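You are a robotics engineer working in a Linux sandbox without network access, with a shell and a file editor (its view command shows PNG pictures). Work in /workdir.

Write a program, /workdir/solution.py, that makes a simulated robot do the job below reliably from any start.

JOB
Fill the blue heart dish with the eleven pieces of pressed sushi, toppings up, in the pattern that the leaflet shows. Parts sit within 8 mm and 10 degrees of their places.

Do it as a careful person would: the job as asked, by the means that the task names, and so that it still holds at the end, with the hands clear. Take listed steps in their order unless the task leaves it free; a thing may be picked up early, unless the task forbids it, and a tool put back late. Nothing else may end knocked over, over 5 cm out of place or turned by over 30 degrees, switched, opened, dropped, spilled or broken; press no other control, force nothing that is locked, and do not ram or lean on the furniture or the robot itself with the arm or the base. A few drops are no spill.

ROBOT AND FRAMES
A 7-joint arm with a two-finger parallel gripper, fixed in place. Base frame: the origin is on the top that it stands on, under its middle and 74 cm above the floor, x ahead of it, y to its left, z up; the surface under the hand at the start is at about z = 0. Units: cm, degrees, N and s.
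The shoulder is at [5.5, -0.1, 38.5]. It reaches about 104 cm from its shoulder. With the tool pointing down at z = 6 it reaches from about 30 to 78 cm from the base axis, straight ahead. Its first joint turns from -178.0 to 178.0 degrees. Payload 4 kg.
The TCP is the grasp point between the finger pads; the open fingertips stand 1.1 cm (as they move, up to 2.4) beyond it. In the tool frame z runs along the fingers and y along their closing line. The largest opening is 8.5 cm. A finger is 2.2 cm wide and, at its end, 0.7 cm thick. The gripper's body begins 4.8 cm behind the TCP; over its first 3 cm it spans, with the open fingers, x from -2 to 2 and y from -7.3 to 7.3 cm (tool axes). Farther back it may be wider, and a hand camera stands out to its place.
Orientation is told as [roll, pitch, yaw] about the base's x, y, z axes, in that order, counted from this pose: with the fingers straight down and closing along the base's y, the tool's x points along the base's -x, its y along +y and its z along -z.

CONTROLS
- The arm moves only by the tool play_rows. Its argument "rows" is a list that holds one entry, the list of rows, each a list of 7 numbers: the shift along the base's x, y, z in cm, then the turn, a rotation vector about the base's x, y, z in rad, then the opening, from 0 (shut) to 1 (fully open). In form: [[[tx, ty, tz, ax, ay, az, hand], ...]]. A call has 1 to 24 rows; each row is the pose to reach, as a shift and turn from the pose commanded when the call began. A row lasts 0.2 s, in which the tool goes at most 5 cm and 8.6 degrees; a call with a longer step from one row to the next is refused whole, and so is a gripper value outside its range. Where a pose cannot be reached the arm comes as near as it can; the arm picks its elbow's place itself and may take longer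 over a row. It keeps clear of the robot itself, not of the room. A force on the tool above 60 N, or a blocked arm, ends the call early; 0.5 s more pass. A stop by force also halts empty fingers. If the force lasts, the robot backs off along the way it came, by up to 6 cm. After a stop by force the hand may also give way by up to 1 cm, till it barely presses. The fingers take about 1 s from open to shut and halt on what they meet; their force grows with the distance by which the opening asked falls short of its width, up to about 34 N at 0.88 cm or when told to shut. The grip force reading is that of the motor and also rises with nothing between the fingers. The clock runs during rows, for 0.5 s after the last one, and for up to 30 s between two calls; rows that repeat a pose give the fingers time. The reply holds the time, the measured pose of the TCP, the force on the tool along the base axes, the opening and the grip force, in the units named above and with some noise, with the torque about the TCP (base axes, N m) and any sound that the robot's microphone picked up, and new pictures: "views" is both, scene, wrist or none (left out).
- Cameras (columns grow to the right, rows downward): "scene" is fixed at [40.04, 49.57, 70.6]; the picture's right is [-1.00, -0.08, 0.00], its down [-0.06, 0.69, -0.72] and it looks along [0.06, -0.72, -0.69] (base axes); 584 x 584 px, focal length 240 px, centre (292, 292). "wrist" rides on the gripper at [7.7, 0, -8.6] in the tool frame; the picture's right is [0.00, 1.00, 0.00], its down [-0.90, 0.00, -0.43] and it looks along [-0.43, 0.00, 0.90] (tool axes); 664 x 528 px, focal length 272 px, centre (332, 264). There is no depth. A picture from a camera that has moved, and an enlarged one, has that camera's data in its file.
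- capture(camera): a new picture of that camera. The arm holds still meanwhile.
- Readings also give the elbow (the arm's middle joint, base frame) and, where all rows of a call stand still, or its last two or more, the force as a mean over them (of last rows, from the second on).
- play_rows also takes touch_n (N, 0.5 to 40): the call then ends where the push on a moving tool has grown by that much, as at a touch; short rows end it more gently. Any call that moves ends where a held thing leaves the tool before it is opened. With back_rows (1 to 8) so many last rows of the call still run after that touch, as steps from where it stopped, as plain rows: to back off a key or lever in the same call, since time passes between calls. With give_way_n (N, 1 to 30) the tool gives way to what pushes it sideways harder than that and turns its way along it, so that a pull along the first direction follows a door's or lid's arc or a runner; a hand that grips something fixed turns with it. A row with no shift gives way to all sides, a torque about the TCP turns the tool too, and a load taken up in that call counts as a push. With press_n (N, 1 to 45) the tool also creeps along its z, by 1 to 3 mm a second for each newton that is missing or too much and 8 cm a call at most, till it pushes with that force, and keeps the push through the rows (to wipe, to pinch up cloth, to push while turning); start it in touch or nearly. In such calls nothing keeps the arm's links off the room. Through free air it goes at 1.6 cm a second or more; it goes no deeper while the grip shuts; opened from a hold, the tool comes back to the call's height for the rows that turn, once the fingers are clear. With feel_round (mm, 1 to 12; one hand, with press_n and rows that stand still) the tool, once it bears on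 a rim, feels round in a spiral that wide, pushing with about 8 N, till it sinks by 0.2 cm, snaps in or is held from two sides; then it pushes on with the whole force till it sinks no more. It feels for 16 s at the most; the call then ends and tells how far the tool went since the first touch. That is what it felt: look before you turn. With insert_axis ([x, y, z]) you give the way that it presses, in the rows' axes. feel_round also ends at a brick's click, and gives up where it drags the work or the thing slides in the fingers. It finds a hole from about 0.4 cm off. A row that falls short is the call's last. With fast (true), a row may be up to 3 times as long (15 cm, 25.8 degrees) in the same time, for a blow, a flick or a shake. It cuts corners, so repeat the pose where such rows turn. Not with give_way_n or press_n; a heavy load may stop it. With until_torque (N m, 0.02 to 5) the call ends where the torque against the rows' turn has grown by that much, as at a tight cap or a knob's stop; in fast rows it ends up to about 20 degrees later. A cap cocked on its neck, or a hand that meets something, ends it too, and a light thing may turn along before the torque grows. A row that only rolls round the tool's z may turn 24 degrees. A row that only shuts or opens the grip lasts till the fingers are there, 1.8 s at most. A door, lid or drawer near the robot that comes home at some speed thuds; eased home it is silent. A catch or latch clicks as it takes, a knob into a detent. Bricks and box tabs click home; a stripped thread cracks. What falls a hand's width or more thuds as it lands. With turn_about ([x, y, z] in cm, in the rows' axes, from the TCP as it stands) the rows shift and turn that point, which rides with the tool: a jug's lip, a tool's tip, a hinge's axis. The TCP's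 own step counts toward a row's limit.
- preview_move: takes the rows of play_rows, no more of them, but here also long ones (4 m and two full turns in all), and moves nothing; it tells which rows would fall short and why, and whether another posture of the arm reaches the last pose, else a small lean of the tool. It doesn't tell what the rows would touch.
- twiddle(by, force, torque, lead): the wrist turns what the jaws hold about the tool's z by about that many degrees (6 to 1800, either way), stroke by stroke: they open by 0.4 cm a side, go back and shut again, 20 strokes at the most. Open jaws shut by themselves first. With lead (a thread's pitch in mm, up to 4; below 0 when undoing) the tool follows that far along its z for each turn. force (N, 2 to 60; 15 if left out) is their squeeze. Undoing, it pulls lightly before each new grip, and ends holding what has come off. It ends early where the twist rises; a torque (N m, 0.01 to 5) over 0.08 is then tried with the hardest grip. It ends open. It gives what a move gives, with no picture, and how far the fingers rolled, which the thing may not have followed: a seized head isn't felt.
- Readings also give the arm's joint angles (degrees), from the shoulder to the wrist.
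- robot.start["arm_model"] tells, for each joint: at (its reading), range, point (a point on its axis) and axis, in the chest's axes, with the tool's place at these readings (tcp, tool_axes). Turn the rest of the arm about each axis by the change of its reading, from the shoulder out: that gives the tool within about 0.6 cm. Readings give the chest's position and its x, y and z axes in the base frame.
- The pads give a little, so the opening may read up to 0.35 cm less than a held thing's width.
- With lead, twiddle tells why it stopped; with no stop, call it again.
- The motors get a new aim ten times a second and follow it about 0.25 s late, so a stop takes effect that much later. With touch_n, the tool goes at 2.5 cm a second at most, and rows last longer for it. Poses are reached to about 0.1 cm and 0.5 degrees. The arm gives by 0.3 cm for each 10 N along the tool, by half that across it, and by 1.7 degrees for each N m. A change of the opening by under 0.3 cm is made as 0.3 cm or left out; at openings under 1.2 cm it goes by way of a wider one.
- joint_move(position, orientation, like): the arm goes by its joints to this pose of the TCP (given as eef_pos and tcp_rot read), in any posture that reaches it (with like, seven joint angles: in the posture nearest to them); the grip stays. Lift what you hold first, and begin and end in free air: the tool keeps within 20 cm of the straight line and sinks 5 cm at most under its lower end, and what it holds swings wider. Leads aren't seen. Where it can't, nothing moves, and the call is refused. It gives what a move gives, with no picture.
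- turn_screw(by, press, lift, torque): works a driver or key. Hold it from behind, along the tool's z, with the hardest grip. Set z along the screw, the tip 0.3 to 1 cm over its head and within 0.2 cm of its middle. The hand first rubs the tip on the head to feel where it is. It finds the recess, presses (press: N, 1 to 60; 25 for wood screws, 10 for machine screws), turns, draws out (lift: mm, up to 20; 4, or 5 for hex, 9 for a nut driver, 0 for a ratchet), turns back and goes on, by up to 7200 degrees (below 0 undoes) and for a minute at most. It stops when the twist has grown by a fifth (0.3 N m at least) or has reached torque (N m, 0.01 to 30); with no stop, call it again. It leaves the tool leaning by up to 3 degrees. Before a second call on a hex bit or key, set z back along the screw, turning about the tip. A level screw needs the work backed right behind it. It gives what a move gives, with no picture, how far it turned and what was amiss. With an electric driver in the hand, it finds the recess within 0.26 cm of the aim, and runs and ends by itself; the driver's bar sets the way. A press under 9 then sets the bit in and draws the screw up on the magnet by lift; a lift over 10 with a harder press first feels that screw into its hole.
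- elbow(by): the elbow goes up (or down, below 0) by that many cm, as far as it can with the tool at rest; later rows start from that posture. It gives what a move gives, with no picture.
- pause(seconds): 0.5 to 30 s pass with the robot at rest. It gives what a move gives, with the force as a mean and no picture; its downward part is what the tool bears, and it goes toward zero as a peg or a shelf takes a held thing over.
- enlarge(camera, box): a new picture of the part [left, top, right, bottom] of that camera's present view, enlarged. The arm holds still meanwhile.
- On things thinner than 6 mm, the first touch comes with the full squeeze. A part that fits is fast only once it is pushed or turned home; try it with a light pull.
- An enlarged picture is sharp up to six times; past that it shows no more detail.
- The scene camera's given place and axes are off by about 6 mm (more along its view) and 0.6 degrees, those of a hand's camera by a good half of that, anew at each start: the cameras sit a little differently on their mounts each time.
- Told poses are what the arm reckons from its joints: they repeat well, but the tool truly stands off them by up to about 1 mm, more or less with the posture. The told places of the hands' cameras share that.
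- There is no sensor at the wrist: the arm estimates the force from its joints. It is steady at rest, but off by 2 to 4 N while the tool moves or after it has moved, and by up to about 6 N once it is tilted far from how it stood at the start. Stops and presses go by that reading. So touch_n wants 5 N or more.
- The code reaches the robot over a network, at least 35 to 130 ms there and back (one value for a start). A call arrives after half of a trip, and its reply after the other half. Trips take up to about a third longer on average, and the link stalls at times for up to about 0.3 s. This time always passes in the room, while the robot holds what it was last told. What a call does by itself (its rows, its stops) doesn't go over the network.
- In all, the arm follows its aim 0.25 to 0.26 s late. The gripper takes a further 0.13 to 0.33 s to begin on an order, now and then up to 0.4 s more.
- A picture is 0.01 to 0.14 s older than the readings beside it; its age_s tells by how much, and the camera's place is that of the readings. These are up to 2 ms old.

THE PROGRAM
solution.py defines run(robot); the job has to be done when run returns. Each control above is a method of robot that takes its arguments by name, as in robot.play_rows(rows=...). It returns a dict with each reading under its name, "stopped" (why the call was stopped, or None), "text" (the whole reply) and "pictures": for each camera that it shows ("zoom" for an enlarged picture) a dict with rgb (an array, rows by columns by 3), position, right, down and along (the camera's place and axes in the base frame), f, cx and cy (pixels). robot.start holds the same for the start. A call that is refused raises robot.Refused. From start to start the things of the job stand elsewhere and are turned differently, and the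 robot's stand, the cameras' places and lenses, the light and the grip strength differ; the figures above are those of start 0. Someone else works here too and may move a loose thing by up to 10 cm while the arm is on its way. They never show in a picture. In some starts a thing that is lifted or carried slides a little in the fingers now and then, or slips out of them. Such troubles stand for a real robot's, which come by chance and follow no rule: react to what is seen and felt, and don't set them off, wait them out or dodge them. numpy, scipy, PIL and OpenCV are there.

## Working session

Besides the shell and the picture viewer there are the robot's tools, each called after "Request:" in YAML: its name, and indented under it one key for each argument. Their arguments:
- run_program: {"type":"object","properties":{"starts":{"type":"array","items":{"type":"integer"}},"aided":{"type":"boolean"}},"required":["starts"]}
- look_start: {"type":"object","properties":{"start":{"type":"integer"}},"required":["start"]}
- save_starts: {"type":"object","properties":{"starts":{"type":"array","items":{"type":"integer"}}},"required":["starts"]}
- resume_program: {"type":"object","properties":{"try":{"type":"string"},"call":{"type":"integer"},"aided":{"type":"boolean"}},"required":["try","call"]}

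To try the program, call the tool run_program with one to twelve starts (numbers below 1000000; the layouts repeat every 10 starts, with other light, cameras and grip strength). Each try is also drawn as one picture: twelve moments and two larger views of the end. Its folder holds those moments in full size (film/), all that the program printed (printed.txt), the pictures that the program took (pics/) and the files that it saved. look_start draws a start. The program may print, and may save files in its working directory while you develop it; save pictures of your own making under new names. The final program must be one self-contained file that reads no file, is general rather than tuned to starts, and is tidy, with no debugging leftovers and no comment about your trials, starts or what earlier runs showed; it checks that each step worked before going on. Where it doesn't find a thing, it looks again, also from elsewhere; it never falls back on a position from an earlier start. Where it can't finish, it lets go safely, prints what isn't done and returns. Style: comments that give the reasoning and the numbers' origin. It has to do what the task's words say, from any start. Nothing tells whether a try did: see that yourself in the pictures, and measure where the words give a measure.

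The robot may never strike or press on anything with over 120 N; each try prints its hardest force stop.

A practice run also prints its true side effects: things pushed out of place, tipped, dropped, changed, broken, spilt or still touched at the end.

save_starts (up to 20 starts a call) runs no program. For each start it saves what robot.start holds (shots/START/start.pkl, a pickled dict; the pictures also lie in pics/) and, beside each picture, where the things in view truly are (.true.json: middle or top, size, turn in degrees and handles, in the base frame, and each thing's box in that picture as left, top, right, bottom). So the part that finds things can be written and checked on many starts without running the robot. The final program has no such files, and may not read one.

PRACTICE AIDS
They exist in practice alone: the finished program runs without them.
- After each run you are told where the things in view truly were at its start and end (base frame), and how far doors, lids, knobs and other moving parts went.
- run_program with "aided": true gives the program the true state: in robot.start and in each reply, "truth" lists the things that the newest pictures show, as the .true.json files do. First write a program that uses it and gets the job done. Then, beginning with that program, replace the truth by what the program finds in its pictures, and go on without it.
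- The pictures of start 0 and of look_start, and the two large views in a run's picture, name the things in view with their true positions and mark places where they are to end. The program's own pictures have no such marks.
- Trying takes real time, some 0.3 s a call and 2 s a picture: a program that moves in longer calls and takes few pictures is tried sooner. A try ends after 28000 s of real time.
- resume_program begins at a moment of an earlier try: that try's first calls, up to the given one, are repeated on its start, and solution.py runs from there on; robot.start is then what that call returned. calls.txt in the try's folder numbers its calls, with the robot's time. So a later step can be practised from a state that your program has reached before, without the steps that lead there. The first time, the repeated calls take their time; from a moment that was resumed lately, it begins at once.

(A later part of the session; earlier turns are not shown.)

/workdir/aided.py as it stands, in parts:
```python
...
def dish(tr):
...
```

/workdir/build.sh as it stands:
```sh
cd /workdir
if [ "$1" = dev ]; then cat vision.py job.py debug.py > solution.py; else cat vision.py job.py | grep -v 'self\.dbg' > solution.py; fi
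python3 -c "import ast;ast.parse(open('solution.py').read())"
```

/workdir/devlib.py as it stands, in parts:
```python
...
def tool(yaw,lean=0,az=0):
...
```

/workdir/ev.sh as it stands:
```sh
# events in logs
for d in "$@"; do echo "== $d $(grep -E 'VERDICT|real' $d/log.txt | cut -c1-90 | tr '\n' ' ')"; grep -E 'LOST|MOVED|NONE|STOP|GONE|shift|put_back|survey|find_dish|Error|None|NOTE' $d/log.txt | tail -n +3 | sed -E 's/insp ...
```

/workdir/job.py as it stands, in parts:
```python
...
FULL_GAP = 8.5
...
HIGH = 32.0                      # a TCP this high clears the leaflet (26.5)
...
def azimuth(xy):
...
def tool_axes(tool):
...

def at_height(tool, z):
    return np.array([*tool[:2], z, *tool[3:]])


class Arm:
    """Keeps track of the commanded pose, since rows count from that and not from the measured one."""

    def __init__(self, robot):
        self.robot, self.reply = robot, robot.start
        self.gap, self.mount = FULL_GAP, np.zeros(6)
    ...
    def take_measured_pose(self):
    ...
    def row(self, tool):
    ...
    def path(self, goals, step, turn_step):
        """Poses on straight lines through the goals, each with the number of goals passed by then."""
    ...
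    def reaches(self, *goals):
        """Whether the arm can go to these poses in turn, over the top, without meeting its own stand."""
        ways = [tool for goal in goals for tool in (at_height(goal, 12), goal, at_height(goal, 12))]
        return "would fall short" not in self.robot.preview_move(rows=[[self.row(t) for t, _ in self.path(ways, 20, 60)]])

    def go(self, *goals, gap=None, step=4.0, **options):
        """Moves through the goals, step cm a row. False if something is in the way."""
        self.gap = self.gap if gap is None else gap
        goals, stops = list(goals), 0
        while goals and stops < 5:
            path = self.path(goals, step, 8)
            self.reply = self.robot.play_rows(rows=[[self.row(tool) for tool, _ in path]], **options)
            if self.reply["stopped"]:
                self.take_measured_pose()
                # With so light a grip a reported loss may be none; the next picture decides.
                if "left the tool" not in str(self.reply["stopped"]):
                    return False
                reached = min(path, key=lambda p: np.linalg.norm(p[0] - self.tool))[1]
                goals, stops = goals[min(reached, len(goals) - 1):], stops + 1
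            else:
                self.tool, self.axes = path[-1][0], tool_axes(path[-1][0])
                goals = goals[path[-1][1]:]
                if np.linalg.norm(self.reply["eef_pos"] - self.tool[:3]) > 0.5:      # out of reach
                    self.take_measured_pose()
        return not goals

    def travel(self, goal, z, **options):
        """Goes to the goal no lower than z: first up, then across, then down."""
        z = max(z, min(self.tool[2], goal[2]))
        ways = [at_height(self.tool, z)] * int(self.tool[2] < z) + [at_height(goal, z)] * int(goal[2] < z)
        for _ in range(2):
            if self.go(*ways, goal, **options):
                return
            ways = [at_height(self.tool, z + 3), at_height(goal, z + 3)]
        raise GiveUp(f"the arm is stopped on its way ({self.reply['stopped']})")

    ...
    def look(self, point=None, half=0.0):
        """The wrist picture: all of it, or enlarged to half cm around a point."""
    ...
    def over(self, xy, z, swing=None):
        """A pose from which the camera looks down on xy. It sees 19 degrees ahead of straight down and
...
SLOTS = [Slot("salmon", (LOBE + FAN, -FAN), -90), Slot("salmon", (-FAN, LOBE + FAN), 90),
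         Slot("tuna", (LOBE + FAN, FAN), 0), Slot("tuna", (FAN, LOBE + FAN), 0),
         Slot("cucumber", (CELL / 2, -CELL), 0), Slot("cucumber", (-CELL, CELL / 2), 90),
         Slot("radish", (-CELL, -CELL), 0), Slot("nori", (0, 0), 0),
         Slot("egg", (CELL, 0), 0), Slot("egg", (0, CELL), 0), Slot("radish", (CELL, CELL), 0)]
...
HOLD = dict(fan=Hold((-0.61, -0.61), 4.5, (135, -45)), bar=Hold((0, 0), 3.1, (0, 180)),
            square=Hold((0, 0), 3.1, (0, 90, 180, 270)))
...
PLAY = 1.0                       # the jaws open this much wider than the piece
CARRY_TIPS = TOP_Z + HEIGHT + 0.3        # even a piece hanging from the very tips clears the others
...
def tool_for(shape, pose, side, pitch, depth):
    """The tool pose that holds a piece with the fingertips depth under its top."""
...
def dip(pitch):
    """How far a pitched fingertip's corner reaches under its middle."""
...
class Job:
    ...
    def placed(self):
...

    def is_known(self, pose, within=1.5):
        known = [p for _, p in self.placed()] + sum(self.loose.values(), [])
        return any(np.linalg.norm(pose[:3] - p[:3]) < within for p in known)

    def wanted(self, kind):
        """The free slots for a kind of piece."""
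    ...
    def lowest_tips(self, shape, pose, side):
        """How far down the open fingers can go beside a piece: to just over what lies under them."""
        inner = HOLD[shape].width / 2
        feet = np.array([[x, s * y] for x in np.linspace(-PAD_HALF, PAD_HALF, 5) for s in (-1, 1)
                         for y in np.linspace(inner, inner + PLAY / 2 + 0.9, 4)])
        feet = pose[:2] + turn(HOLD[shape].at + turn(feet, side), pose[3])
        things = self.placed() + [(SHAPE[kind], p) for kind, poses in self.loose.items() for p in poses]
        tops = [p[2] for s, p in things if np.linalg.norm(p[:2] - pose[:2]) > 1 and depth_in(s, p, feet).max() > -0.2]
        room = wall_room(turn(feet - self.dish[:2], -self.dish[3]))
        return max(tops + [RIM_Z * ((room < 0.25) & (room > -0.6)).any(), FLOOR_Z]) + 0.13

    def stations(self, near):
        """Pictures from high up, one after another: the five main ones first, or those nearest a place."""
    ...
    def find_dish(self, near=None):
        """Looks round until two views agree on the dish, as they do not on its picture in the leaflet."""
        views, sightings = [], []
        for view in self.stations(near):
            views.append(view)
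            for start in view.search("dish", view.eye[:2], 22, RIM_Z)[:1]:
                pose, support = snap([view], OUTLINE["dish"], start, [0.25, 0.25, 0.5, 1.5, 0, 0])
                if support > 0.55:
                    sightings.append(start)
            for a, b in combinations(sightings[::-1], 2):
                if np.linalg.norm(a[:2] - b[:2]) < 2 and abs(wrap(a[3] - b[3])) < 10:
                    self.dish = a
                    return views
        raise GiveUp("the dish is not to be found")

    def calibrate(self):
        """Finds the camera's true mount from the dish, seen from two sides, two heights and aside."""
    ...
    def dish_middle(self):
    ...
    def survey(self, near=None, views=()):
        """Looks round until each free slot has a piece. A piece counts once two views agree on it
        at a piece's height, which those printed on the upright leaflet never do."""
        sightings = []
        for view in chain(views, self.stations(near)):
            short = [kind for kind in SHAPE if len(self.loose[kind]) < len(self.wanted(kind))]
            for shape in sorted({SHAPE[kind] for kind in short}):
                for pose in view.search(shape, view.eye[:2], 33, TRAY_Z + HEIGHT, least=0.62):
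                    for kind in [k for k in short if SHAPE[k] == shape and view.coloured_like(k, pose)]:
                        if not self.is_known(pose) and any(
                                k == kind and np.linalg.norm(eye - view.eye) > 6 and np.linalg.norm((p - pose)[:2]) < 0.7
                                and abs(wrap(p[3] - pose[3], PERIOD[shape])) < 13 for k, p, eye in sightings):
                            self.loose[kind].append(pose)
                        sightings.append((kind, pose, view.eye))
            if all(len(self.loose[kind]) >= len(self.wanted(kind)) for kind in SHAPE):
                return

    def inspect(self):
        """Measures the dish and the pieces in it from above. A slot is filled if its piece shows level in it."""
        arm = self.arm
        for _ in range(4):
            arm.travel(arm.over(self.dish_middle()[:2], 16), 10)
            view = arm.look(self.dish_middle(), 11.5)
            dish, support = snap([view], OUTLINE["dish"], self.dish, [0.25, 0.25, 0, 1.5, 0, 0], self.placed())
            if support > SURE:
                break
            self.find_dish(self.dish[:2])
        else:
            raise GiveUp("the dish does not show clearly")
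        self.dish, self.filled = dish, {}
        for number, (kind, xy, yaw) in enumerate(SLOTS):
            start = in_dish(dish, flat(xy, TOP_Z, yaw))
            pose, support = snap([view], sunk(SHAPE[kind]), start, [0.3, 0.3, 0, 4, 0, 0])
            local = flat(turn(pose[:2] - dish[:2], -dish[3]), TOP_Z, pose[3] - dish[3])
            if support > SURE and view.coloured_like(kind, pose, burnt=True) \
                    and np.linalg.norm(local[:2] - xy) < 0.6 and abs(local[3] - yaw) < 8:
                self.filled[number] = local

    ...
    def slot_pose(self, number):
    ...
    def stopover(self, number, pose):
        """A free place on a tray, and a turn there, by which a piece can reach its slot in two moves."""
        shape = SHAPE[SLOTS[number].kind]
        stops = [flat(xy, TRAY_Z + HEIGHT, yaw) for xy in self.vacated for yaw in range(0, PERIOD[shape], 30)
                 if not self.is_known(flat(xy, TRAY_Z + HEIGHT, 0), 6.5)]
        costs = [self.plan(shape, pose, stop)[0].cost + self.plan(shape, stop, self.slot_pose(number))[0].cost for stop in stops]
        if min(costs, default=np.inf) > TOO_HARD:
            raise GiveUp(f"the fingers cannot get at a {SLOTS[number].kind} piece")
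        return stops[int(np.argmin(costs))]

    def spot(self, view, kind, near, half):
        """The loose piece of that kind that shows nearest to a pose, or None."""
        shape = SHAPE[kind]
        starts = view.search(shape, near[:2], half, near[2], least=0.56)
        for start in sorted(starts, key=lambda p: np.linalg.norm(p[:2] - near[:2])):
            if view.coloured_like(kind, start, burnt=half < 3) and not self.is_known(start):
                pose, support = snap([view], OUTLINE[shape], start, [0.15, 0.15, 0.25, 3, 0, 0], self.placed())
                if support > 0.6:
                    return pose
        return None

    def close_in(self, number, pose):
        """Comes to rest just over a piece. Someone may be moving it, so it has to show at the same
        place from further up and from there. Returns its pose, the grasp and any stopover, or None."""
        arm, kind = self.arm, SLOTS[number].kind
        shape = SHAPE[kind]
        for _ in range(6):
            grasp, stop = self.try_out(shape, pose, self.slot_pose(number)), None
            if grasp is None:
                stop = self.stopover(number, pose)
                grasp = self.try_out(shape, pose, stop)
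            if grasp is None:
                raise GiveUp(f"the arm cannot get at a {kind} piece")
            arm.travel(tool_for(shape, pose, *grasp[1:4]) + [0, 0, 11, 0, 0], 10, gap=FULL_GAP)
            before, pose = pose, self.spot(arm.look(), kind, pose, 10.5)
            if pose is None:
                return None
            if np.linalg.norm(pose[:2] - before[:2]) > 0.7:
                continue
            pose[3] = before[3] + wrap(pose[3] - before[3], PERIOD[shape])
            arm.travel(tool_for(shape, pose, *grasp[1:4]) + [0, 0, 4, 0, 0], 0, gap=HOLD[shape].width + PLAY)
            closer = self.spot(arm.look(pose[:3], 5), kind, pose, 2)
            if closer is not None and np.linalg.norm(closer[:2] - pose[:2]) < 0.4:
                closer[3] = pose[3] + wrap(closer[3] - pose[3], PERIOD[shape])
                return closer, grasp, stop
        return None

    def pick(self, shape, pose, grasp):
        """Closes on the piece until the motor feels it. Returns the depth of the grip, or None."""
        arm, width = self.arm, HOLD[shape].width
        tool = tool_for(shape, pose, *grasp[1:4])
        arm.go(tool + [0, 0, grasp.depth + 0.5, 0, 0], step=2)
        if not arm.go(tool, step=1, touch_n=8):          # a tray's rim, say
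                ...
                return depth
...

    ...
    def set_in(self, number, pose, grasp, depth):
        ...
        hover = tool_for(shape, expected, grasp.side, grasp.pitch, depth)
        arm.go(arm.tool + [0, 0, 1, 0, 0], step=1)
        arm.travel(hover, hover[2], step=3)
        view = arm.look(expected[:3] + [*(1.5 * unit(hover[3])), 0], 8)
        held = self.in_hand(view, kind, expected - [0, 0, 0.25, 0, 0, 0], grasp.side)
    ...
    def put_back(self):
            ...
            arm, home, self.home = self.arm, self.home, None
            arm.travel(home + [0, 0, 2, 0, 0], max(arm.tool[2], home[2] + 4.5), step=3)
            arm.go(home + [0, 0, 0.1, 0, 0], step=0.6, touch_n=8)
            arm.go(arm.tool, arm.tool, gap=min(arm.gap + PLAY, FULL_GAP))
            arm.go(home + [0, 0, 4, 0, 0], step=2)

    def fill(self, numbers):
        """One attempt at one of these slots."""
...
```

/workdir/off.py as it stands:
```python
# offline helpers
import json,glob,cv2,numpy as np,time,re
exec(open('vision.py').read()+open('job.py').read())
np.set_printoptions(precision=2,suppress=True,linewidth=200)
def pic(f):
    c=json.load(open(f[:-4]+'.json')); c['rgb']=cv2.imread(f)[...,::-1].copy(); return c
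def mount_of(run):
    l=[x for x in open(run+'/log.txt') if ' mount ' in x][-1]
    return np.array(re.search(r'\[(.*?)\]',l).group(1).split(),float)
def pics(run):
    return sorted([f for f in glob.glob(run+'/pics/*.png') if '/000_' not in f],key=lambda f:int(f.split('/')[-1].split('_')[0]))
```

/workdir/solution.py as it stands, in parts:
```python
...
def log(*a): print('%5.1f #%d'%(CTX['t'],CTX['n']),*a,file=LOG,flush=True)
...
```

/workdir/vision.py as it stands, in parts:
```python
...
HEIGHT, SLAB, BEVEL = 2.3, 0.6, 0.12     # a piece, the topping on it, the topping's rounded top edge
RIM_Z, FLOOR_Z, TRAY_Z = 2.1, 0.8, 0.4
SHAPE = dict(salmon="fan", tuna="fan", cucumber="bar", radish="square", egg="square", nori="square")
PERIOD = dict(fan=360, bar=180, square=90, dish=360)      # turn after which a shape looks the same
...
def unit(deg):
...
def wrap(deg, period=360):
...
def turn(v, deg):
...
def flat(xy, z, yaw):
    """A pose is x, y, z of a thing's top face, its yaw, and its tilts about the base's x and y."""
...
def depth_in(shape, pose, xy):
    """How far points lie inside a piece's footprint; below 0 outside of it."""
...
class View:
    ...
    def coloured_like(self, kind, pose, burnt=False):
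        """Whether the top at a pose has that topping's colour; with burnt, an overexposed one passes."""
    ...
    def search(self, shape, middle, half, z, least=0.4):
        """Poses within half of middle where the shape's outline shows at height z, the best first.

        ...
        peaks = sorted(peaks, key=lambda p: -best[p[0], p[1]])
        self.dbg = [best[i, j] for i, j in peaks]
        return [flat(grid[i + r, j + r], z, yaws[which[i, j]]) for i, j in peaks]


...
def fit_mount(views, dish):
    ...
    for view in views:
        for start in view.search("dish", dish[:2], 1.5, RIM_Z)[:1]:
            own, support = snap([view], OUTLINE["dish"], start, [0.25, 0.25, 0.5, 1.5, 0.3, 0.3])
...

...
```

```bash
cd /workdir && for s in 2 4; do echo == $s; tail -n +14 runs/022_start$s/log.txt | grep -v -E 'aim|dish_under_hand  ' | sed -E 's/ err .*//' | cut -c1-150; done
```

```text
== 2
 89.0 #56 spot salmon d [-0.02 -0.04  0.05] q0.84
 89.0 #56 close_in 1 [ 16.62 -15.21   2.85 302.39] [ 10.79 -45.    18.     1.43   0.  ]
 95.2 #61 grip 4.40 -> 4.45 0.53 N
100.0 #64 in_hand  [-0.07 -0.13  0.27 -0.29  0.08] q0.76
103.5 #67 in_hand  [-0.01  0.04 -0.08  0.27  0.1 ] q0.84
107.5 #71 inspect dish q0.94 [-0.02 -0.01  0.02] q 82 85 (55) (51) (44) (47) (49) (3) (14) (15) (2) NEW 1 [-0.08 -0.09  1.12] tool [-0.13 -0.01]
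112.5 #76 spot tuna d [ 0.02 -0.02 -0.04] q0.94
112.5 #76 close_in 2 [ 19.54 -33.94   2.78 222.63] [  0.76 135.     0.     1.35   0.  ]
118.3 #81 grip 4.40 -> 4.45 0.73 N
122.0 #84 in_hand  [-0.04 -0.06  0.19 -0.18 -0.15] q0.91
124.3 #87 in_hand  [-0.06  0.02 -0.02  0.21 -0.26] q0.92
127.9 #91 inspect dish q0.93 [ 0.04  0.04 -0.02] q 87 89 94 (42) (46) (46) (48) (4) (23) (10) (31) NEW 2 [ 0.03 -0.1   0.3 ] tool [-0.09  0.05]
134.3 #96 spot tuna d [ 0.02 -0.07  0.  ] q0.95
134.3 #96 close_in 3 [ 53.72  22.38   2.61 322.54] [  0.7  135.     0.     1.35   0.  ]
140.1 #101 grip 4.40 -> 4.22 5.20 N
140.7 #102   STOP stopped in row 1: the held thing left the tool; the commanded pose is  [52.82, 22.21, 4.3] 4.49 0.5
144.6 #105 in_hand  [ 0.1  -0.12 -0.02 -0.21 -0.49] q0.80
147.0 #108 in_hand  [ 0.02  0.07 -0.1   0.01 -0.18] q0.89
151.1 #112 inspect dish q0.93 [0.04 0.03 0.01] q 86 90 94 92 (45) (46) (47) (4) (23) (23) (48) NEW 3 [-0.14  0.04 -0.01] tool [0.12 0.07]
157.6 #117 spot cucumber d [ 0.05 -0.    0.  ] q0.91
157.6 #117 close_in 4 [ 10.04 -23.42   2.82 128.66] [  2.26 180.     4.     1.6  180.  ]
163.4 #122 grip 3.00 -> 3.03 1.13 N
167.9 #125 in_hand  [-0.01 -0.02 -0.01 -0.19 -0.45] q0.84
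171.5 #128 in_hand  [-0.02 -0.01  0.02 -0.16 -0.55] q0.83
175.7 #132 inspect dish q0.93 [-0.07 -0.11 -0.09] q 92 84 91 92 82 (48) (48) (26) (40) (22) (40) NEW 4 [-0.09  0.05  0.22] tool [-0.09  0.05]
175.7 #132 put_back 
182.1 #133 VERDICT FAIL 1.8/0 1.7/0 2.0/0 2.2/0 0.2/0 BAD5(tilt0 z3.1) 69.8/-90 BAD6(tilt0 z2.7) 237.3/30 BAD7(tilt0 z2.7) 353.4/43 BAD8(tilt0 z2.7) 1
182.1 #133 real 234 s
== 4
 80.8 #51 close_in 1 [ 16.76 -14.32   2.79 307.41] [ 10.75 -45.    18.     1.43   0.  ]
 88.0 #56 grip 4.40 -> 4.44 0.67 N
 92.9 #59 in_hand LOST [ 0.06  0.02 -0.43  0.46  0.42] q0.22 
100.0 #63 put_back 
100.7 #65 inspect dish q0.91 [ 0.27  0.05 -0.15] q 92 (37) (72) (24) (38) (0) (0) (36) (19) (18) (23) shift 0 [0.03 0.15]
106.6 #68 spot salmon 10.5 NONE []
106.6 #68 close_in 1 None
120.3 #76 survey {'salmon': [[34.7, -4.5, 2.7]], 'tuna': [[53.6, 23.2, 2.7], [21.1, -32.8, 2.7]], 'cucumber': [[51.2, 11.4, 2.7], [10.9, -23.2, 2.7]],
128.8 #86 spot tuna d [-0.03  0.06 -0.07] q0.93
128.8 #86 close_in 2 [ 53.6   23.35   2.66 317.76] [  3.73 -45.     0.     1.35   0.  ]
133.3 #89   STOP stopped in row 1: the held thing left the tool; the commanded pose is  [52.76, 23.32, 3.52] 4.39 0.1
136.2 #92 grip 4.37 -> 4.39 0.70 N
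141.0 #95 in_hand  [-0.04 -0.06  0.17 -0.08  0.47] q0.90
141.0 #95 dish_under_hand MOVED [-0.02  0.06 -0.12] q0.36
148.3 #99 put_back 
150.7 #101 inspect dish q0.94 [-0.26 -0.11  0.12] q 87 (43) (46) (42) (51) (39) (57) (20) (16) (6) (7)
157.4 #111 spot tuna d [-0.03  0.04 -0.05] q0.94
157.4 #111 close_in 2 [ 53.63  23.35   2.63 317.95] [  3.75 -45.     0.     1.35   0.  ]
163.2 #116 grip 4.34 -> 4.37 0.80 N
167.6 #119 in_hand  [ 0.   -0.05  0.18 -0.19  0.58] q0.91
170.0 #122 in_hand  [0.01 0.03 0.04 0.05 0.09] q0.93
173.8 #126 inspect dish q0.93 [0.02 0.03 0.03] q 87 (43) 91 (41) (50) (40) (55) (22) (24) (5) (25) NEW 2 [ 0.07 -0.1  -1.57] tool [ 0.12 -0.02]
180.0 #131 spot tuna 2 NONE []
181.5 #134 spot tuna d [-2.88  5.7   0.09] q0.88
184.6 #139 spot tuna d [ 0.   -0.02 -0.03] q0.91
184.6 #139 close_in 3 [ 18.22 -27.14   2.81 220.16] [  0.69 135.     0.     1.6    0.  ]
190.8 #144 grip 4.40 -> 4.44 0.23 N
195.2 #148 grip 4.35 -> 4.37 0.60 N
199.4 #151 in_hand  [ 0.02  0.06  0.02 -0.35  0.52] q0.88
202.2 #154 in_hand  [-0.02 -0.05  0.03  0.05 -0.35] q0.93
206.2 #158 inspect dish q0.92 [-0.05 -0.07  0.05] q 88 (55) 94 91 (54) (41) (56) (20) (25) (17) (52) NEW 3 [-0.03  0.09  0.54] tool [ 0.09 -0.04]
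206.2 #158 put_back 
210.6 #159 VERDICT FAIL 2.7/0 BAD1(tilt0 z3.1) 90.6/-23 2.7/-1 2.6/1 BAD4(tilt0 z2.7) 261.0/-66 BAD5(tilt0 z2.7) 195.7/24 BAD6(tilt0 z2.7) 216.4/19 BA
210.6 #159 real 340 s
```

```bash
cd /workdir && grep survey runs/022_start2/log.txt | cut -c1-500; sed -n 57,68p runs/022_start4/calls.txt; python3 - <<'E'
import json
for l in open('/workdir/runs/022_start4/truth.jsonl'):
    t=json.loads(l)
    if 45<t['n']<70: print(t['n'],t['tag'],t['pos'])
E
ls runs/022_start4/film runs/022_start4/pics | head -16 | tr '\n' ' '
```

```text
 58.0 #30 survey {'salmon': [[16.6, -15.2, 2.7], [58.0, 4.3, 2.7]], 'tuna': [[19.4, -34.0, 2.7], [53.7, 22.6, 2.7]], 'cucumber': [[10.0, -23.4, 2.7], [52.4, 10.7, 2.7]], 'radish': [[27.0, -27.0, 2.7], [65.0, 12.3, 2.7]], 'egg': [[21.4, -21.6, 2.7], [46.3, 15.2, 2.7]], 'nori': [[51.3, 9.2, 2.7]]} []
57 89.8 s play_rows
58 92.9 s play_rows
59 93.0 s enlarge
60 96.2 s play_rows
61 97.6 s play_rows
62 98.9 s play_rows
63 100.0 s play_rows
64 100.7 s play_rows
65 100.8 s enlarge
66 101.8 s preview_move
67 106.6 s play_rows
68 106.7 s capture
46 inspect [41.93, -6.99, 24.72]
49 close_in [14.03, -24.38, 20.21]
51 close_in [14.34, -24.4, 17.06]
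59 set_in [52.18, -4.79, 13.9]
65 inspect [14.48, -24.42, 15.17]
68 close_in [14.46, -24.37, 20.18]
runs/022_start4/film: 00_0s.png 01_19s.png 02_37s.png 03_57s.png 04_74s.png 05_85s.png 06_102s.png 07_116s.png 08_137s.png 09_164s.png 10_183s.png 11_211s.png  runs/022_start4/pics: 000_scene.json 
```

```bash
cd /workdir && cat > exp.py <<'E'
def run(robot):
    np.set_printoptions(precision=2,suppress=True,linewidth=200)
    arm=Arm(robot); arm.gap=5.4
    print(arm.tool, robot.start['joint angles'])
    goal=arm.over(np.array([38.,-6]),16)
    def pv(*g,step=4):
        r=robot.preview_move(rows=[[arm.row(t) for t,_ in arm.path(g,step,8)]]); return r['text'][:150]
    for z in (8,10,13,16): print(z,pv(at_height(arm.tool,z),at_height(goal,z)))
    print('up',pv(at_height(arm.tool,20),step=1))
    arm.gap=8.5; print('up 8.5 asked',pv(at_height(arm.tool,20),step=1))
    arm.gap=5.4
    out=arm.tool+[*(3*unit(azimuth(arm.tool))),0,0,0]
    print('out',pv(out,at_height(out,10),at_height(goal,10)))
    r=robot.play_rows(rows=[[arm.row(t) for t,_ in arm.path([at_height(arm.tool,10),at_height(goal,10)],4,8)]],views='both'); print(r['text'][:400], r['stopped'])
E
cat vision.py job.py exp.py > solution.py; python3 - <<'E'
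from off import *
A=[];b=[]
for f,p in (('002',(443,188)),('004',(455,138))):
    c=pic('runs/017_start1/pics/%s_wrist.png'%f); u=np.array(p)*664/600
    d=np.array(c['along'])+np.array(c['right'])*(u[0]-c['cx'])/c['f']+np.array(c['down'])*(u[1]-c['cy'])/c['f']; d/=np.linalg.norm(d)
    M=np.eye(3)-np.outer(d,d); A.append(M); b.append(M@c['position'])
print(np.linalg.lstsq(np.vstack(A),np.concatenate(b),rcond=None)[:2])
E
```

```text
(array([ 12.42, -12.74,   8.17]), array([0.03]))
```

Request:
resume_program:
  try: "022_start4"
  call: 63

```text
start 4: the program ran to its end; ended at 103 s after 8 calls; force stops 0; side effects: none; picture: runs/023_start4/film.png
truly, at the start (base frame, cm): heart dish middle [37.5, -6.1, 1.1], turned -112.0 degrees; salmon sushi fan middle [56.5, 4.5, 1.6], turned -127.0 degrees; salmon sushi fan middle [16.7, -14.5, 1.6], turned -52.0 degrees; tuna sushi fan middle [21.1, -33.0, 1.6], turned -132.0 degrees; tuna sushi fan middle [53.6, 23.1, 1.6], turned -42.0 degrees; cucumber sushi bar middle [51.3, 11.3, 1.6], turned -133.0 degrees; cucumber sushi bar middle [10.8, -23.3, 1.6], turned -46.0 degrees; radish sushi square middle [64.1, 11.7, 1.6], turned -129.0 degrees; radish sushi square middle [28.2, -25.3, 1.6], turned -138.0 degrees; egg sushi square middle [45.6, 16.5, 1.6], turned -147.0 degrees; egg sushi square middle [22.0, -20.4, 1.6], turned -120.0 degrees; nori sushi square middle [59.0, 17.7, 1.6], turned -134.0 degrees; sushi heart leaflet middle [55.1, -22.5, 13.3], turned -135.0 degrees; steel sushi tray middle [54.8, 14.1, 0.7], turned -137.0 degrees
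truly, at the end (base frame, cm): heart dish middle [37.5, -6.1, 1.1], turned -112.0 degrees; salmon sushi fan middle [37.7, -13.8, 2.0], turned -157.0 degrees; salmon sushi fan middle [34.6, -4.7, 2.0], turned 0.0 degrees; tuna sushi fan middle [21.1, -33.0, 1.6], turned -132.0 degrees; tuna sushi fan middle [53.6, 23.1, 1.6], turned -42.0 degrees; cucumber sushi bar middle [51.3, 11.3, 1.6], turned -133.0 degrees; cucumber sushi bar middle [10.8, -23.3, 1.6], turned -46.0 degrees; radish sushi square middle [64.1, 11.7, 1.6], turned -129.0 degrees; egg sushi square middle [45.6, 16.5, 1.6], turned -147.0 degrees; egg sushi square middle [22.0, -20.4, 1.6], turned -120.0 degrees; nori sushi square middle [59.0, 17.7, 1.6], turned -134.0 degrees; steel sushi tray middle [54.8, 14.1, 0.7], turned -137.0 degrees; sushi heart leaflet middle [55.1, -22.5, 13.3], turned -135.0 degrees; brown sushi tray middle [18.7, -23.5, 0.7], turned -132.0 degrees
[ 15.81 -14.66   7.41 -97.73  18.2 ] [-63.2, 45.8, 10.5, 142.8, -61.7, 17.6, 36.7]
8 every row is in reach
10 every row is in reach
13 every row is in reach
16 every row is in reach
up every row is in reach
up 8.5 asked every row is in reach
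out every row is in reach
t: 103.3
eef_pos: [35.21, -2.35, 10.0]
tcp_rot: [0.2, 0.3, 127.7]
wrist_force: [0.1, 0.5, 1.2]
torque: [-0.08, -0.04, -0.07]
finger_gap: 5.44
grasp_force: 0.1
joint angles: [8.8, 37.6, 17.8, 136.3, -54.6, 12.8, 7.2]
elbow: [31.61, 3.41, 71.71]
joints allow a turn about the tool's z of: [210.0, -300.0]
chest position: [0.0, 0.01, 38.48]
chest axes: [[1.0, 0.0, 0.0], [0.0, 1.0, 0.0], [0.0, 0.0, 1.0] None
```

```bash
cd /workdir && python3 - <<'E'
s=open('job.py').read()
a=s.index('    def go(self'); b=s.index('    def travel(self')
s=s[:a]+'''    def go(self, *goals, gap=None, step=4.0, **options):
        """Moves through the goals, step cm a row. False if something is in the way."""
        self.gap = self.gap if gap is None else gap
        goals, stops = list(goals), 0
        while goals and stops < 6:
            path = self.path(goals, step, 8)
            self.reply = self.robot.play_rows(rows=[[self.row(tool) for tool, _ in path]], **options)
            stopped = self.reply["stopped"]
            if not stopped and np.linalg.norm(self.reply["eef_pos"] - path[-1][0][:3]) < 0.5:
                self.tool, self.axes = path[-1][0], tool_axes(path[-1][0])
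                goals = goals[path[-1][1]:]
                continue
            self.take_measured_pose()
            # With so light a grip a reported loss may be none; the next picture decides.
            if stopped and "left the tool" not in str(stopped):
                return False
            reached = min(path, key=lambda p: np.linalg.norm(p[0] - self.tool))[1]
            goals, stops = goals[min(reached, len(goals) - 1):], stops + 1
            if not stopped and self.tool[2] > 6:         # fell short at the robot's own stand: go round it
                goals.insert(0, self.tool + [*(1.5 * unit(azimuth(self.tool))), 0, 0, 0])
        return not goals

'''+s[b:]
s=s.replace('''def at_height(tool, z):
    return np.array([*tool[:2], z, *tool[3:]])
''','''def at_height(tool, z):
    return np.array([*tool[:2], z, *tool[3:]])


def drawn_back(tool, rise):
    """The pose moved back along the fingers until it is that much higher."""
    along = tool_axes(tool)[:, 2]
    return np.array([*(tool[:3] + along * rise / along[2]), *tool[3:]])
''')
s=s.replace("for tool in (at_height(goal, 12), goal, at_height(goal, 12))]","for tool in (drawn_back(goal, 9), goal, drawn_back(goal, 9))]")
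s=s.replace("arm.travel(tool_for(shape, pose, *grasp[1:4]) + [0, 0, 11, 0, 0], 10, gap=FULL_GAP)","arm.travel(drawn_back(tool_for(shape, pose, *grasp[1:4]), 11), 12, gap=HOLD[shape].width + PLAY)")
s=s.replace("arm.travel(tool_for(shape, pose, *grasp[1:4]) + [0, 0, 4, 0, 0], 0, gap=HOLD[shape].width + PLAY)","arm.go(drawn_back(tool_for(shape, pose, *grasp[1:4]), 4))")
s=s.replace("arm.go(tool + [0, 0, grasp.depth + 0.5, 0, 0], step=2)","arm.go(drawn_back(tool, grasp.depth + 0.5), step=2)")
s=s.replace('''        arm.go(arm.tool + [0, 0, 1, 0, 0], step=1)
        arm.travel(hover, hover[2], step=3)
''','''        arm.go(arm.tool + [0, 0, 1, 0, 0], step=1)
        arm.go(drawn_back(arm.tool, max(0, hover[2] - arm.tool[2])), hover, step=3)
''')
s=s.replace('''            arm.travel(home + [0, 0, 2, 0, 0], max(arm.tool[2], home[2] + 4.5), step=3)
''','''            z = max(arm.tool[2], home[2] + 4.5)
            arm.go(at_height(arm.tool, z), drawn_back(home, z - home[2]), drawn_back(home, 2), step=3)
''').replace("arm.go(home + [0, 0, 4, 0, 0], step=2)","arm.go(drawn_back(home, 9), step=2)")
s=s.replace("arm.travel(arm.over(self.dish_middle()[:2], 16), 10)","arm.travel(arm.over(self.dish_middle()[:2], 16), 12)")
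# no overlapping sightings
s=s.replace('''    def is_known(self, pose, within=1.5):
        known = [p for _, p in self.placed()] + sum(self.loose.values(), [])
        return any(np.linalg.norm(pose[:3] - p[:3]) < within for p in known)''','''    def known(self):
        return self.placed() + [(SHAPE[kind], pose) for kind, poses in self.loose.items() for pose in poses]

    def is_known(self, pose, margin=1.0):
        """Whether a pose lies in a known piece, or within margin of it."""
        return any(depth_in(shape, p, pose[:2]) > -margin and abs(pose[2] - p[2]) < 1.5 for shape, p in self.known())''')
s=s.replace("if not self.is_known(flat(xy, TRAY_Z + HEIGHT, 0), 6.5)]","if not self.is_known(flat(xy, TRAY_Z + HEIGHT, 0), 4.5)]")
s=s.replace('''        things = self.placed() + [(SHAPE[kind], p) for kind, poses in self.loose.items() for p in poses]
        tops = [p[2] for s, p in things if''','''        tops = [p[2] for s, p in self.known() if''')
a=s.index("            short = [kind for kind in SHAPE if len(self.loose[kind])"); b=s.index("            if all(len(self.loose[kind]) >= len(self.wanted(kind))")
s=s[:a]+'''            found = [(score, shape, pose) for shape in ("fan", "bar", "square")
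                     for score, pose in view.search(shape, view.eye[:2], 33, TRAY_Z + HEIGHT, least=0.62)]
            found.sort(key=lambda f: -f[0])
            for rank, (_, shape, pose) in enumerate(found):
                if self.is_known(pose) or any(depth_in(s, p, pose[:2]) > -1 for _, s, p in found[:rank]):
                    continue
                for kind in [k for k in SHAPE if SHAPE[k] == shape and view.coloured_like(k, pose)]:
                    if len(self.loose[kind]) < len(self.wanted(kind)) and any(
                            k == kind and np.linalg.norm(eye - view.eye) > 6 and np.linalg.norm((p - pose)[:2]) < 0.7
                            and abs(wrap(p[3] - pose[3], PERIOD[shape])) < 13 for k, p, eye in sightings):
                        self.loose[kind].append(pose)
                    sightings.append((kind, pose, view.eye))
'''+s[b:]
s=s.replace('for start in view.search("dish", view.eye[:2], 22, RIM_Z)[:1]:','for _, start in view.search("dish", view.eye[:2], 22, RIM_Z)[:1]:')
s=s.replace("starts = view.search(shape, near[:2], half, near[2], least=0.56)","starts = [pose for _, pose in view.search(shape, near[:2], half, near[2], least=0.56)]")
open('job.py','w').write(s)
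v=open('vision.py').read()
v=v.replace('''        self.dbg = [best[i, j] for i, j in peaks]
        return [flat(grid[i + r, j + r], z, yaws[which[i, j]]) for i, j in peaks]''','''        return [(best[i, j], flat(grid[i + r, j + r], z, yaws[which[i, j]])) for i, j in peaks]''')
v=v.replace('"""Poses within half of middle where the shape\'s outline shows at height z, the best first.','"""Scores and poses within half of middle where the shape\'s outline shows at height z, the best first.')
v=v.replace('for start in view.search("dish", dish[:2], 1.5, RIM_Z)[:1]:','for _, start in view.search("dish", dish[:2], 1.5, RIM_Z)[:1]:')
open('vision.py','w').write(v)
E
cat > drops.py <<'E'

# ---- dev: emulate slips, then photograph the strays
RNG=np.random.default_rng()
def set_in_drop(self,number,pose,grasp,depth):
    arm=self.arm; shape=SHAPE[SLOTS[number].kind]
    e=self.slot_pose(number)+[0,0,0,grasp.spin,0,0]; e[2]=CARRY_TIPS+dip(grasp.pitch)+depth
    hover=tool_for(shape,e,grasp.side,grasp.pitch,depth)
    arm.go(arm.tool+[0,0,1,0,0],step=1)
    P=[t for t,_ in arm.path([drawn_back(arm.tool,max(0,hover[2]-arm.tool[2])),hover],3,8)]
    d=np.array([np.linalg.norm(t[:2]-self.dish_middle()[:2]) for t in P]); w=np.where(d<14,2.5,1.); k=RNG.choice(len(P),p=w/w.sum())
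    rows=[arm.row(t) for t in P]
    for r in rows[max(0,k-1):]: r[6]+=RNG.uniform(.045,.05)
    for _ in range(3):
        r=arm.robot.play_rows(rows=[rows]); arm.reply=r; arm.take_measured_pose(); break
    arm.go(arm.tool,gap=arm.gap+1); self.home=None
    arm.go(at_height(arm.tool,14))
    log('DROP',number,k,len(P)); return True
def ring(self,xy):
    arm=self.arm; out=unit(azimuth(xy)); side=turn(out,90)
    for off,swing in ((20*side,90),(18*out,90),(0*out,0),(-14*out,-90),(-20*side,-90)):
        arm.travel(arm.over(xy+off,HIGH,swing),HIGH,gap=FULL_GAP,step=4.5); arm.look(np.r_[xy,2.5],8)
def work(self):
    views=self.find_dish(); self.calibrate(); self.inspect(); self.survey(views=views)
    keep=RNG.choice([0,2,4,5,6,7,8]); skipped=set(); real=Job.set_in
    for _ in range(16):
        free=[k for k in range(11) if k not in self.filled and k not in skipped and self.loose[SLOTS[k].kind]]
        if not free: break
        if len(self.filled)>=keep:
            def f(s,n,*a): skipped.add(n); return set_in_drop(s,n,*a)
            Job.set_in=f; Job.inspect=lambda s:None
        try: self.fill([k for k in free if SHAPE[SLOTS[k].kind]==SHAPE[SLOTS[free[0]].kind] ][:1])
        except GiveUp as e: log('giveup',e); skipped.add(free[0])
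    import pickle; T={}
    for i,v in zip(range(5),self.stations(None)):
        for t in CTX['truth']:
            if t['name'].split()[0] in SHAPE: T[(t['name'],tuple(t['centre']))]=t
    S=[t for t in T.values() if not any(np.linalg.norm(p[:2]-t['centre'][:2])<.8 and abs(t['centre'][2]-2)<.3 for _,p in self.placed())]
    rings=[]
    for t in S:
        log('STRAY',t['name'][:6],t['centre'],t['yaw'],t['tilt'],t['foot_top_z'])
        if t['tilt']>3 or t['foot_top_z'][0]>.6:
            rings.append((CTX['n'],t)); ring(self,np.array(t['centre'][:2])+RNG.normal(0,.7,2))
    pickle.dump(dict(dish=self.dish,filled=self.filled,strays=S,rings=rings,mount=self.arm.mount),open('state.pkl','wb'))
Job.work=work
E
bash build.sh dev; cat drops.py >> solution.py
```

```text
(no output)
```

Request:
run_program:
  starts: [102,104]
  aided: true

```text
start 102: the program ran to its end; ended at 301 s after 228 calls; force stops 0; side effects: none; picture: runs/024_start102/film.png
truly, at the start (base frame, cm): heart dish middle [33.8, -6.7, 1.1], turned -128.0 degrees; salmon sushi fan middle [58.1, 4.0, 1.6], turned -123.0 degrees; salmon sushi fan middle [16.6, -15.1, 1.6], turned -57.0 degrees; tuna sushi fan middle [19.4, -34.0, 1.6], turned -137.0 degrees; tuna sushi fan middle [53.7, 22.4, 1.6], turned -38.0 degrees; cucumber sushi bar middle [52.4, 10.4, 1.6], turned -129.0 degrees; cucumber sushi bar middle [9.9, -23.4, 1.6], turned -51.0 degrees; radish sushi square middle [65.1, 11.9, 1.6], turned -125.0 degrees; radish sushi square middle [27.0, -26.9, 1.6], turned -143.0 degrees; egg sushi square middle [46.3, 15.1, 1.6], turned -143.0 degrees; egg sushi square middle [21.3, -21.5, 1.6], turned -125.0 degrees; nori sushi square middle [59.5, 17.4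, 1.6], turned -130.0 degrees; sushi heart leaflet middle [57.6, -21.4, 13.3], turned -134.0 degrees
truly, at the end (base frame, cm): heart dish middle [33.8, -6.7, 1.1], turned -128.0 degrees; salmon sushi fan middle [31.8, -14.1, 2.0], turned -172.0 degrees; salmon sushi fan middle [40.4, -2.9, 2.0], turned 8.0 degrees; tuna sushi fan middle [21.9, -31.0, 1.6], turned -129.0 degrees; tuna sushi fan middle [50.8, 15.8, 1.6], turned -51.0 degrees; cucumber sushi bar middle [43.8, 4.0, 1.2], turned -151.0 degrees; cucumber sushi bar middle [26.4, -12.3, 1.2], turned -70.0 degrees; radish sushi square middle [65.1, 12.1, 1.6], turned -122.0 degrees; radish sushi square middle [31.9, -18.8, 1.2], turned -116.0 degrees; egg sushi square middle [38.5, -2.3, 4.3], turned -168.0 degrees; egg sushi square middle [21.3, -21.6, 1.6], turned -126.0 degrees; nori sushi square middle [33.2, -5.0, 2.0], turned 10.0 degrees; brown sushi tray middle [17.8, -24.3, 0.7], turned -137.0 degrees; sushi heart leaflet middle [57.6, -21.4, 13.3], turned -134.0 degrees
Not in place: tuna, tuna, cucumber, cucumber, radish, nori, egg, egg, radish

start 104: the program ran to its end; ended at 362 s after 281 calls; force stops 0; side effects: none; picture: runs/024_start104/film.png
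truly, at the start (base frame, cm): heart dish middle [37.5, -6.1, 1.1], turned -112.0 degrees; salmon sushi fan middle [56.5, 4.5, 1.6], turned -127.0 degrees; salmon sushi fan middle [16.7, -14.5, 1.6], turned -52.0 degrees; tuna sushi fan middle [21.1, -33.0, 1.6], turned -132.0 degrees; tuna sushi fan middle [53.6, 23.1, 1.6], turned -42.0 degrees; cucumber sushi bar middle [51.3, 11.3, 1.6], turned -133.0 degrees; cucumber sushi bar middle [10.8, -23.3, 1.6], turned -46.0 degrees; radish sushi square middle [64.1, 11.7, 1.6], turned -129.0 degrees; radish sushi square middle [28.2, -25.3, 1.6], turned -138.0 degrees; egg sushi square middle [45.6, 16.5, 1.6], turned -147.0 degrees; egg sushi square middle [22.0, -20.4, 1.6], turned -120.0 degrees; nori sushi square middle [59.0, 17.7, 1.6], turned -134.0 degrees; sushi heart leaflet middle [55.1, -22.5, 13.3], turned -135.0 degrees; steel sushi tray middle [54.8, 14.1, 0.7], turned -137.0 degrees
truly, at the end (base frame, cm): heart dish middle [37.5, -6.1, 1.1], turned -112.0 degrees; salmon sushi fan middle [37.7, -13.8, 2.0], turned -157.0 degrees; salmon sushi fan middle [42.4, -0.6, 2.0], turned 28.0 degrees; tuna sushi fan middle [29.2, -21.8, 1.6], turned -123.0 degrees; tuna sushi fan middle [43.3, -7.0, 2.7], turned -65.0 degrees; cucumber sushi bar middle [41.1, 4.2, 1.5], turned -155.0 degrees; cucumber sushi bar middle [30.2, -11.1, 1.5], turned -65.0 degrees; radish sushi square middle [51.2, 5.1, 1.6], turned -141.0 degrees; radish sushi square middle [28.1, -25.4, 1.6], turned -138.0 degrees; egg sushi square middle [44.7, 13.6, 1.6], turned -149.0 degrees; egg sushi square middle [24.8, -18.4, 1.6], turned -112.0 degrees; nori sushi square middle [59.0, 17.6, 1.6], turned -133.0 degrees; brown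 sushi tray middle [18.7, -23.5, 0.7], turned -132.0 degrees; sushi heart leaflet middle [55.1, -22.5, 13.3], turned -135.0 degrees
Not in place: tuna, tuna, cucumber, cucumber, radish, nori, egg, egg, radish
```

```bash
cd /workdir; grep -h -E "STRAY|giveup|real" runs/024_*/log.txt | cut -c1-100; grep -h -E "close_in 1 " runs/024_*/log.txt
```

```text
263.8 #206 STRAY tuna s [21.9, -31.0, 1.6] -129.0 0 [0.4, 2.7]
263.8 #206 STRAY tuna s [50.8, 15.8, 1.6] -51.0 0 [0.4, 2.7]
263.8 #206 STRAY cucumb [43.8, 4.0, 1.2] -151.0 0 [0.0, 2.3]
263.8 #206 STRAY cucumb [26.4, -12.3, 1.2] -70.0 0 [0.0, 2.3]
263.8 #206 STRAY radish [65.1, 12.1, 1.6] -122.0 0 [0.4, 2.7]
263.8 #206 STRAY radish [31.9, -18.8, 1.2] -116.0 0 [0.0, 2.3]
263.8 #206 STRAY egg su [38.5, -2.3, 4.3] -168.0 0 [3.1, 5.4]
280.0 #216 STRAY egg su [21.3, -21.6, 1.6] -126.0 0 [0.4, 2.7]
280.0 #216 STRAY nori s [33.2, -5.0, 2.0] 10.0 180 [0.8, 3.1]
300.7 #228 real 388 s
308.0 #248 STRAY tuna s [29.2, -21.8, 1.6] -123.0 0 [0.4, 2.7]
308.0 #248 STRAY tuna s [43.3, -7.0, 2.7] -65.0 22 [0.7, 4.6]
322.0 #258 STRAY cucumb [41.1, 4.2, 1.5] -155.0 90 [0.0, 3.1]
341.0 #269 STRAY cucumb [30.2, -11.1, 1.5] -65.0 90 [0.0, 3.1]
359.8 #280 STRAY radish [51.2, 5.1, 1.6] -141.0 0 [0.4, 2.7]
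359.8 #280 STRAY radish [28.1, -25.4, 1.6] -138.0 0 [0.4, 2.7]
359.8 #280 STRAY egg su [44.7, 13.6, 1.6] -149.0 0 [0.4, 2.7]
359.8 #280 STRAY egg su [24.8, -18.4, 1.6] -112.0 0 [0.4, 2.7]
359.8 #280 STRAY nori s [59.0, 17.6, 1.6] -133.0 0 [0.4, 2.7]
361.5 #281 real 457 s
 82.4 #55 close_in 1 [ 16.62 -15.46   2.86 301.57] [  9.42 -45.    16.     1.47   0.  ]
 76.3 #51 close_in 1 [ 16.72 -14.71   2.89 307.29] [  9.38 -45.    16.     1.47   0.  ]
101.6 #70 close_in 1 [ 16.66 -14.99   3.01 306.56] [  8.04 -45.    16.     1.6    0.  ]
```

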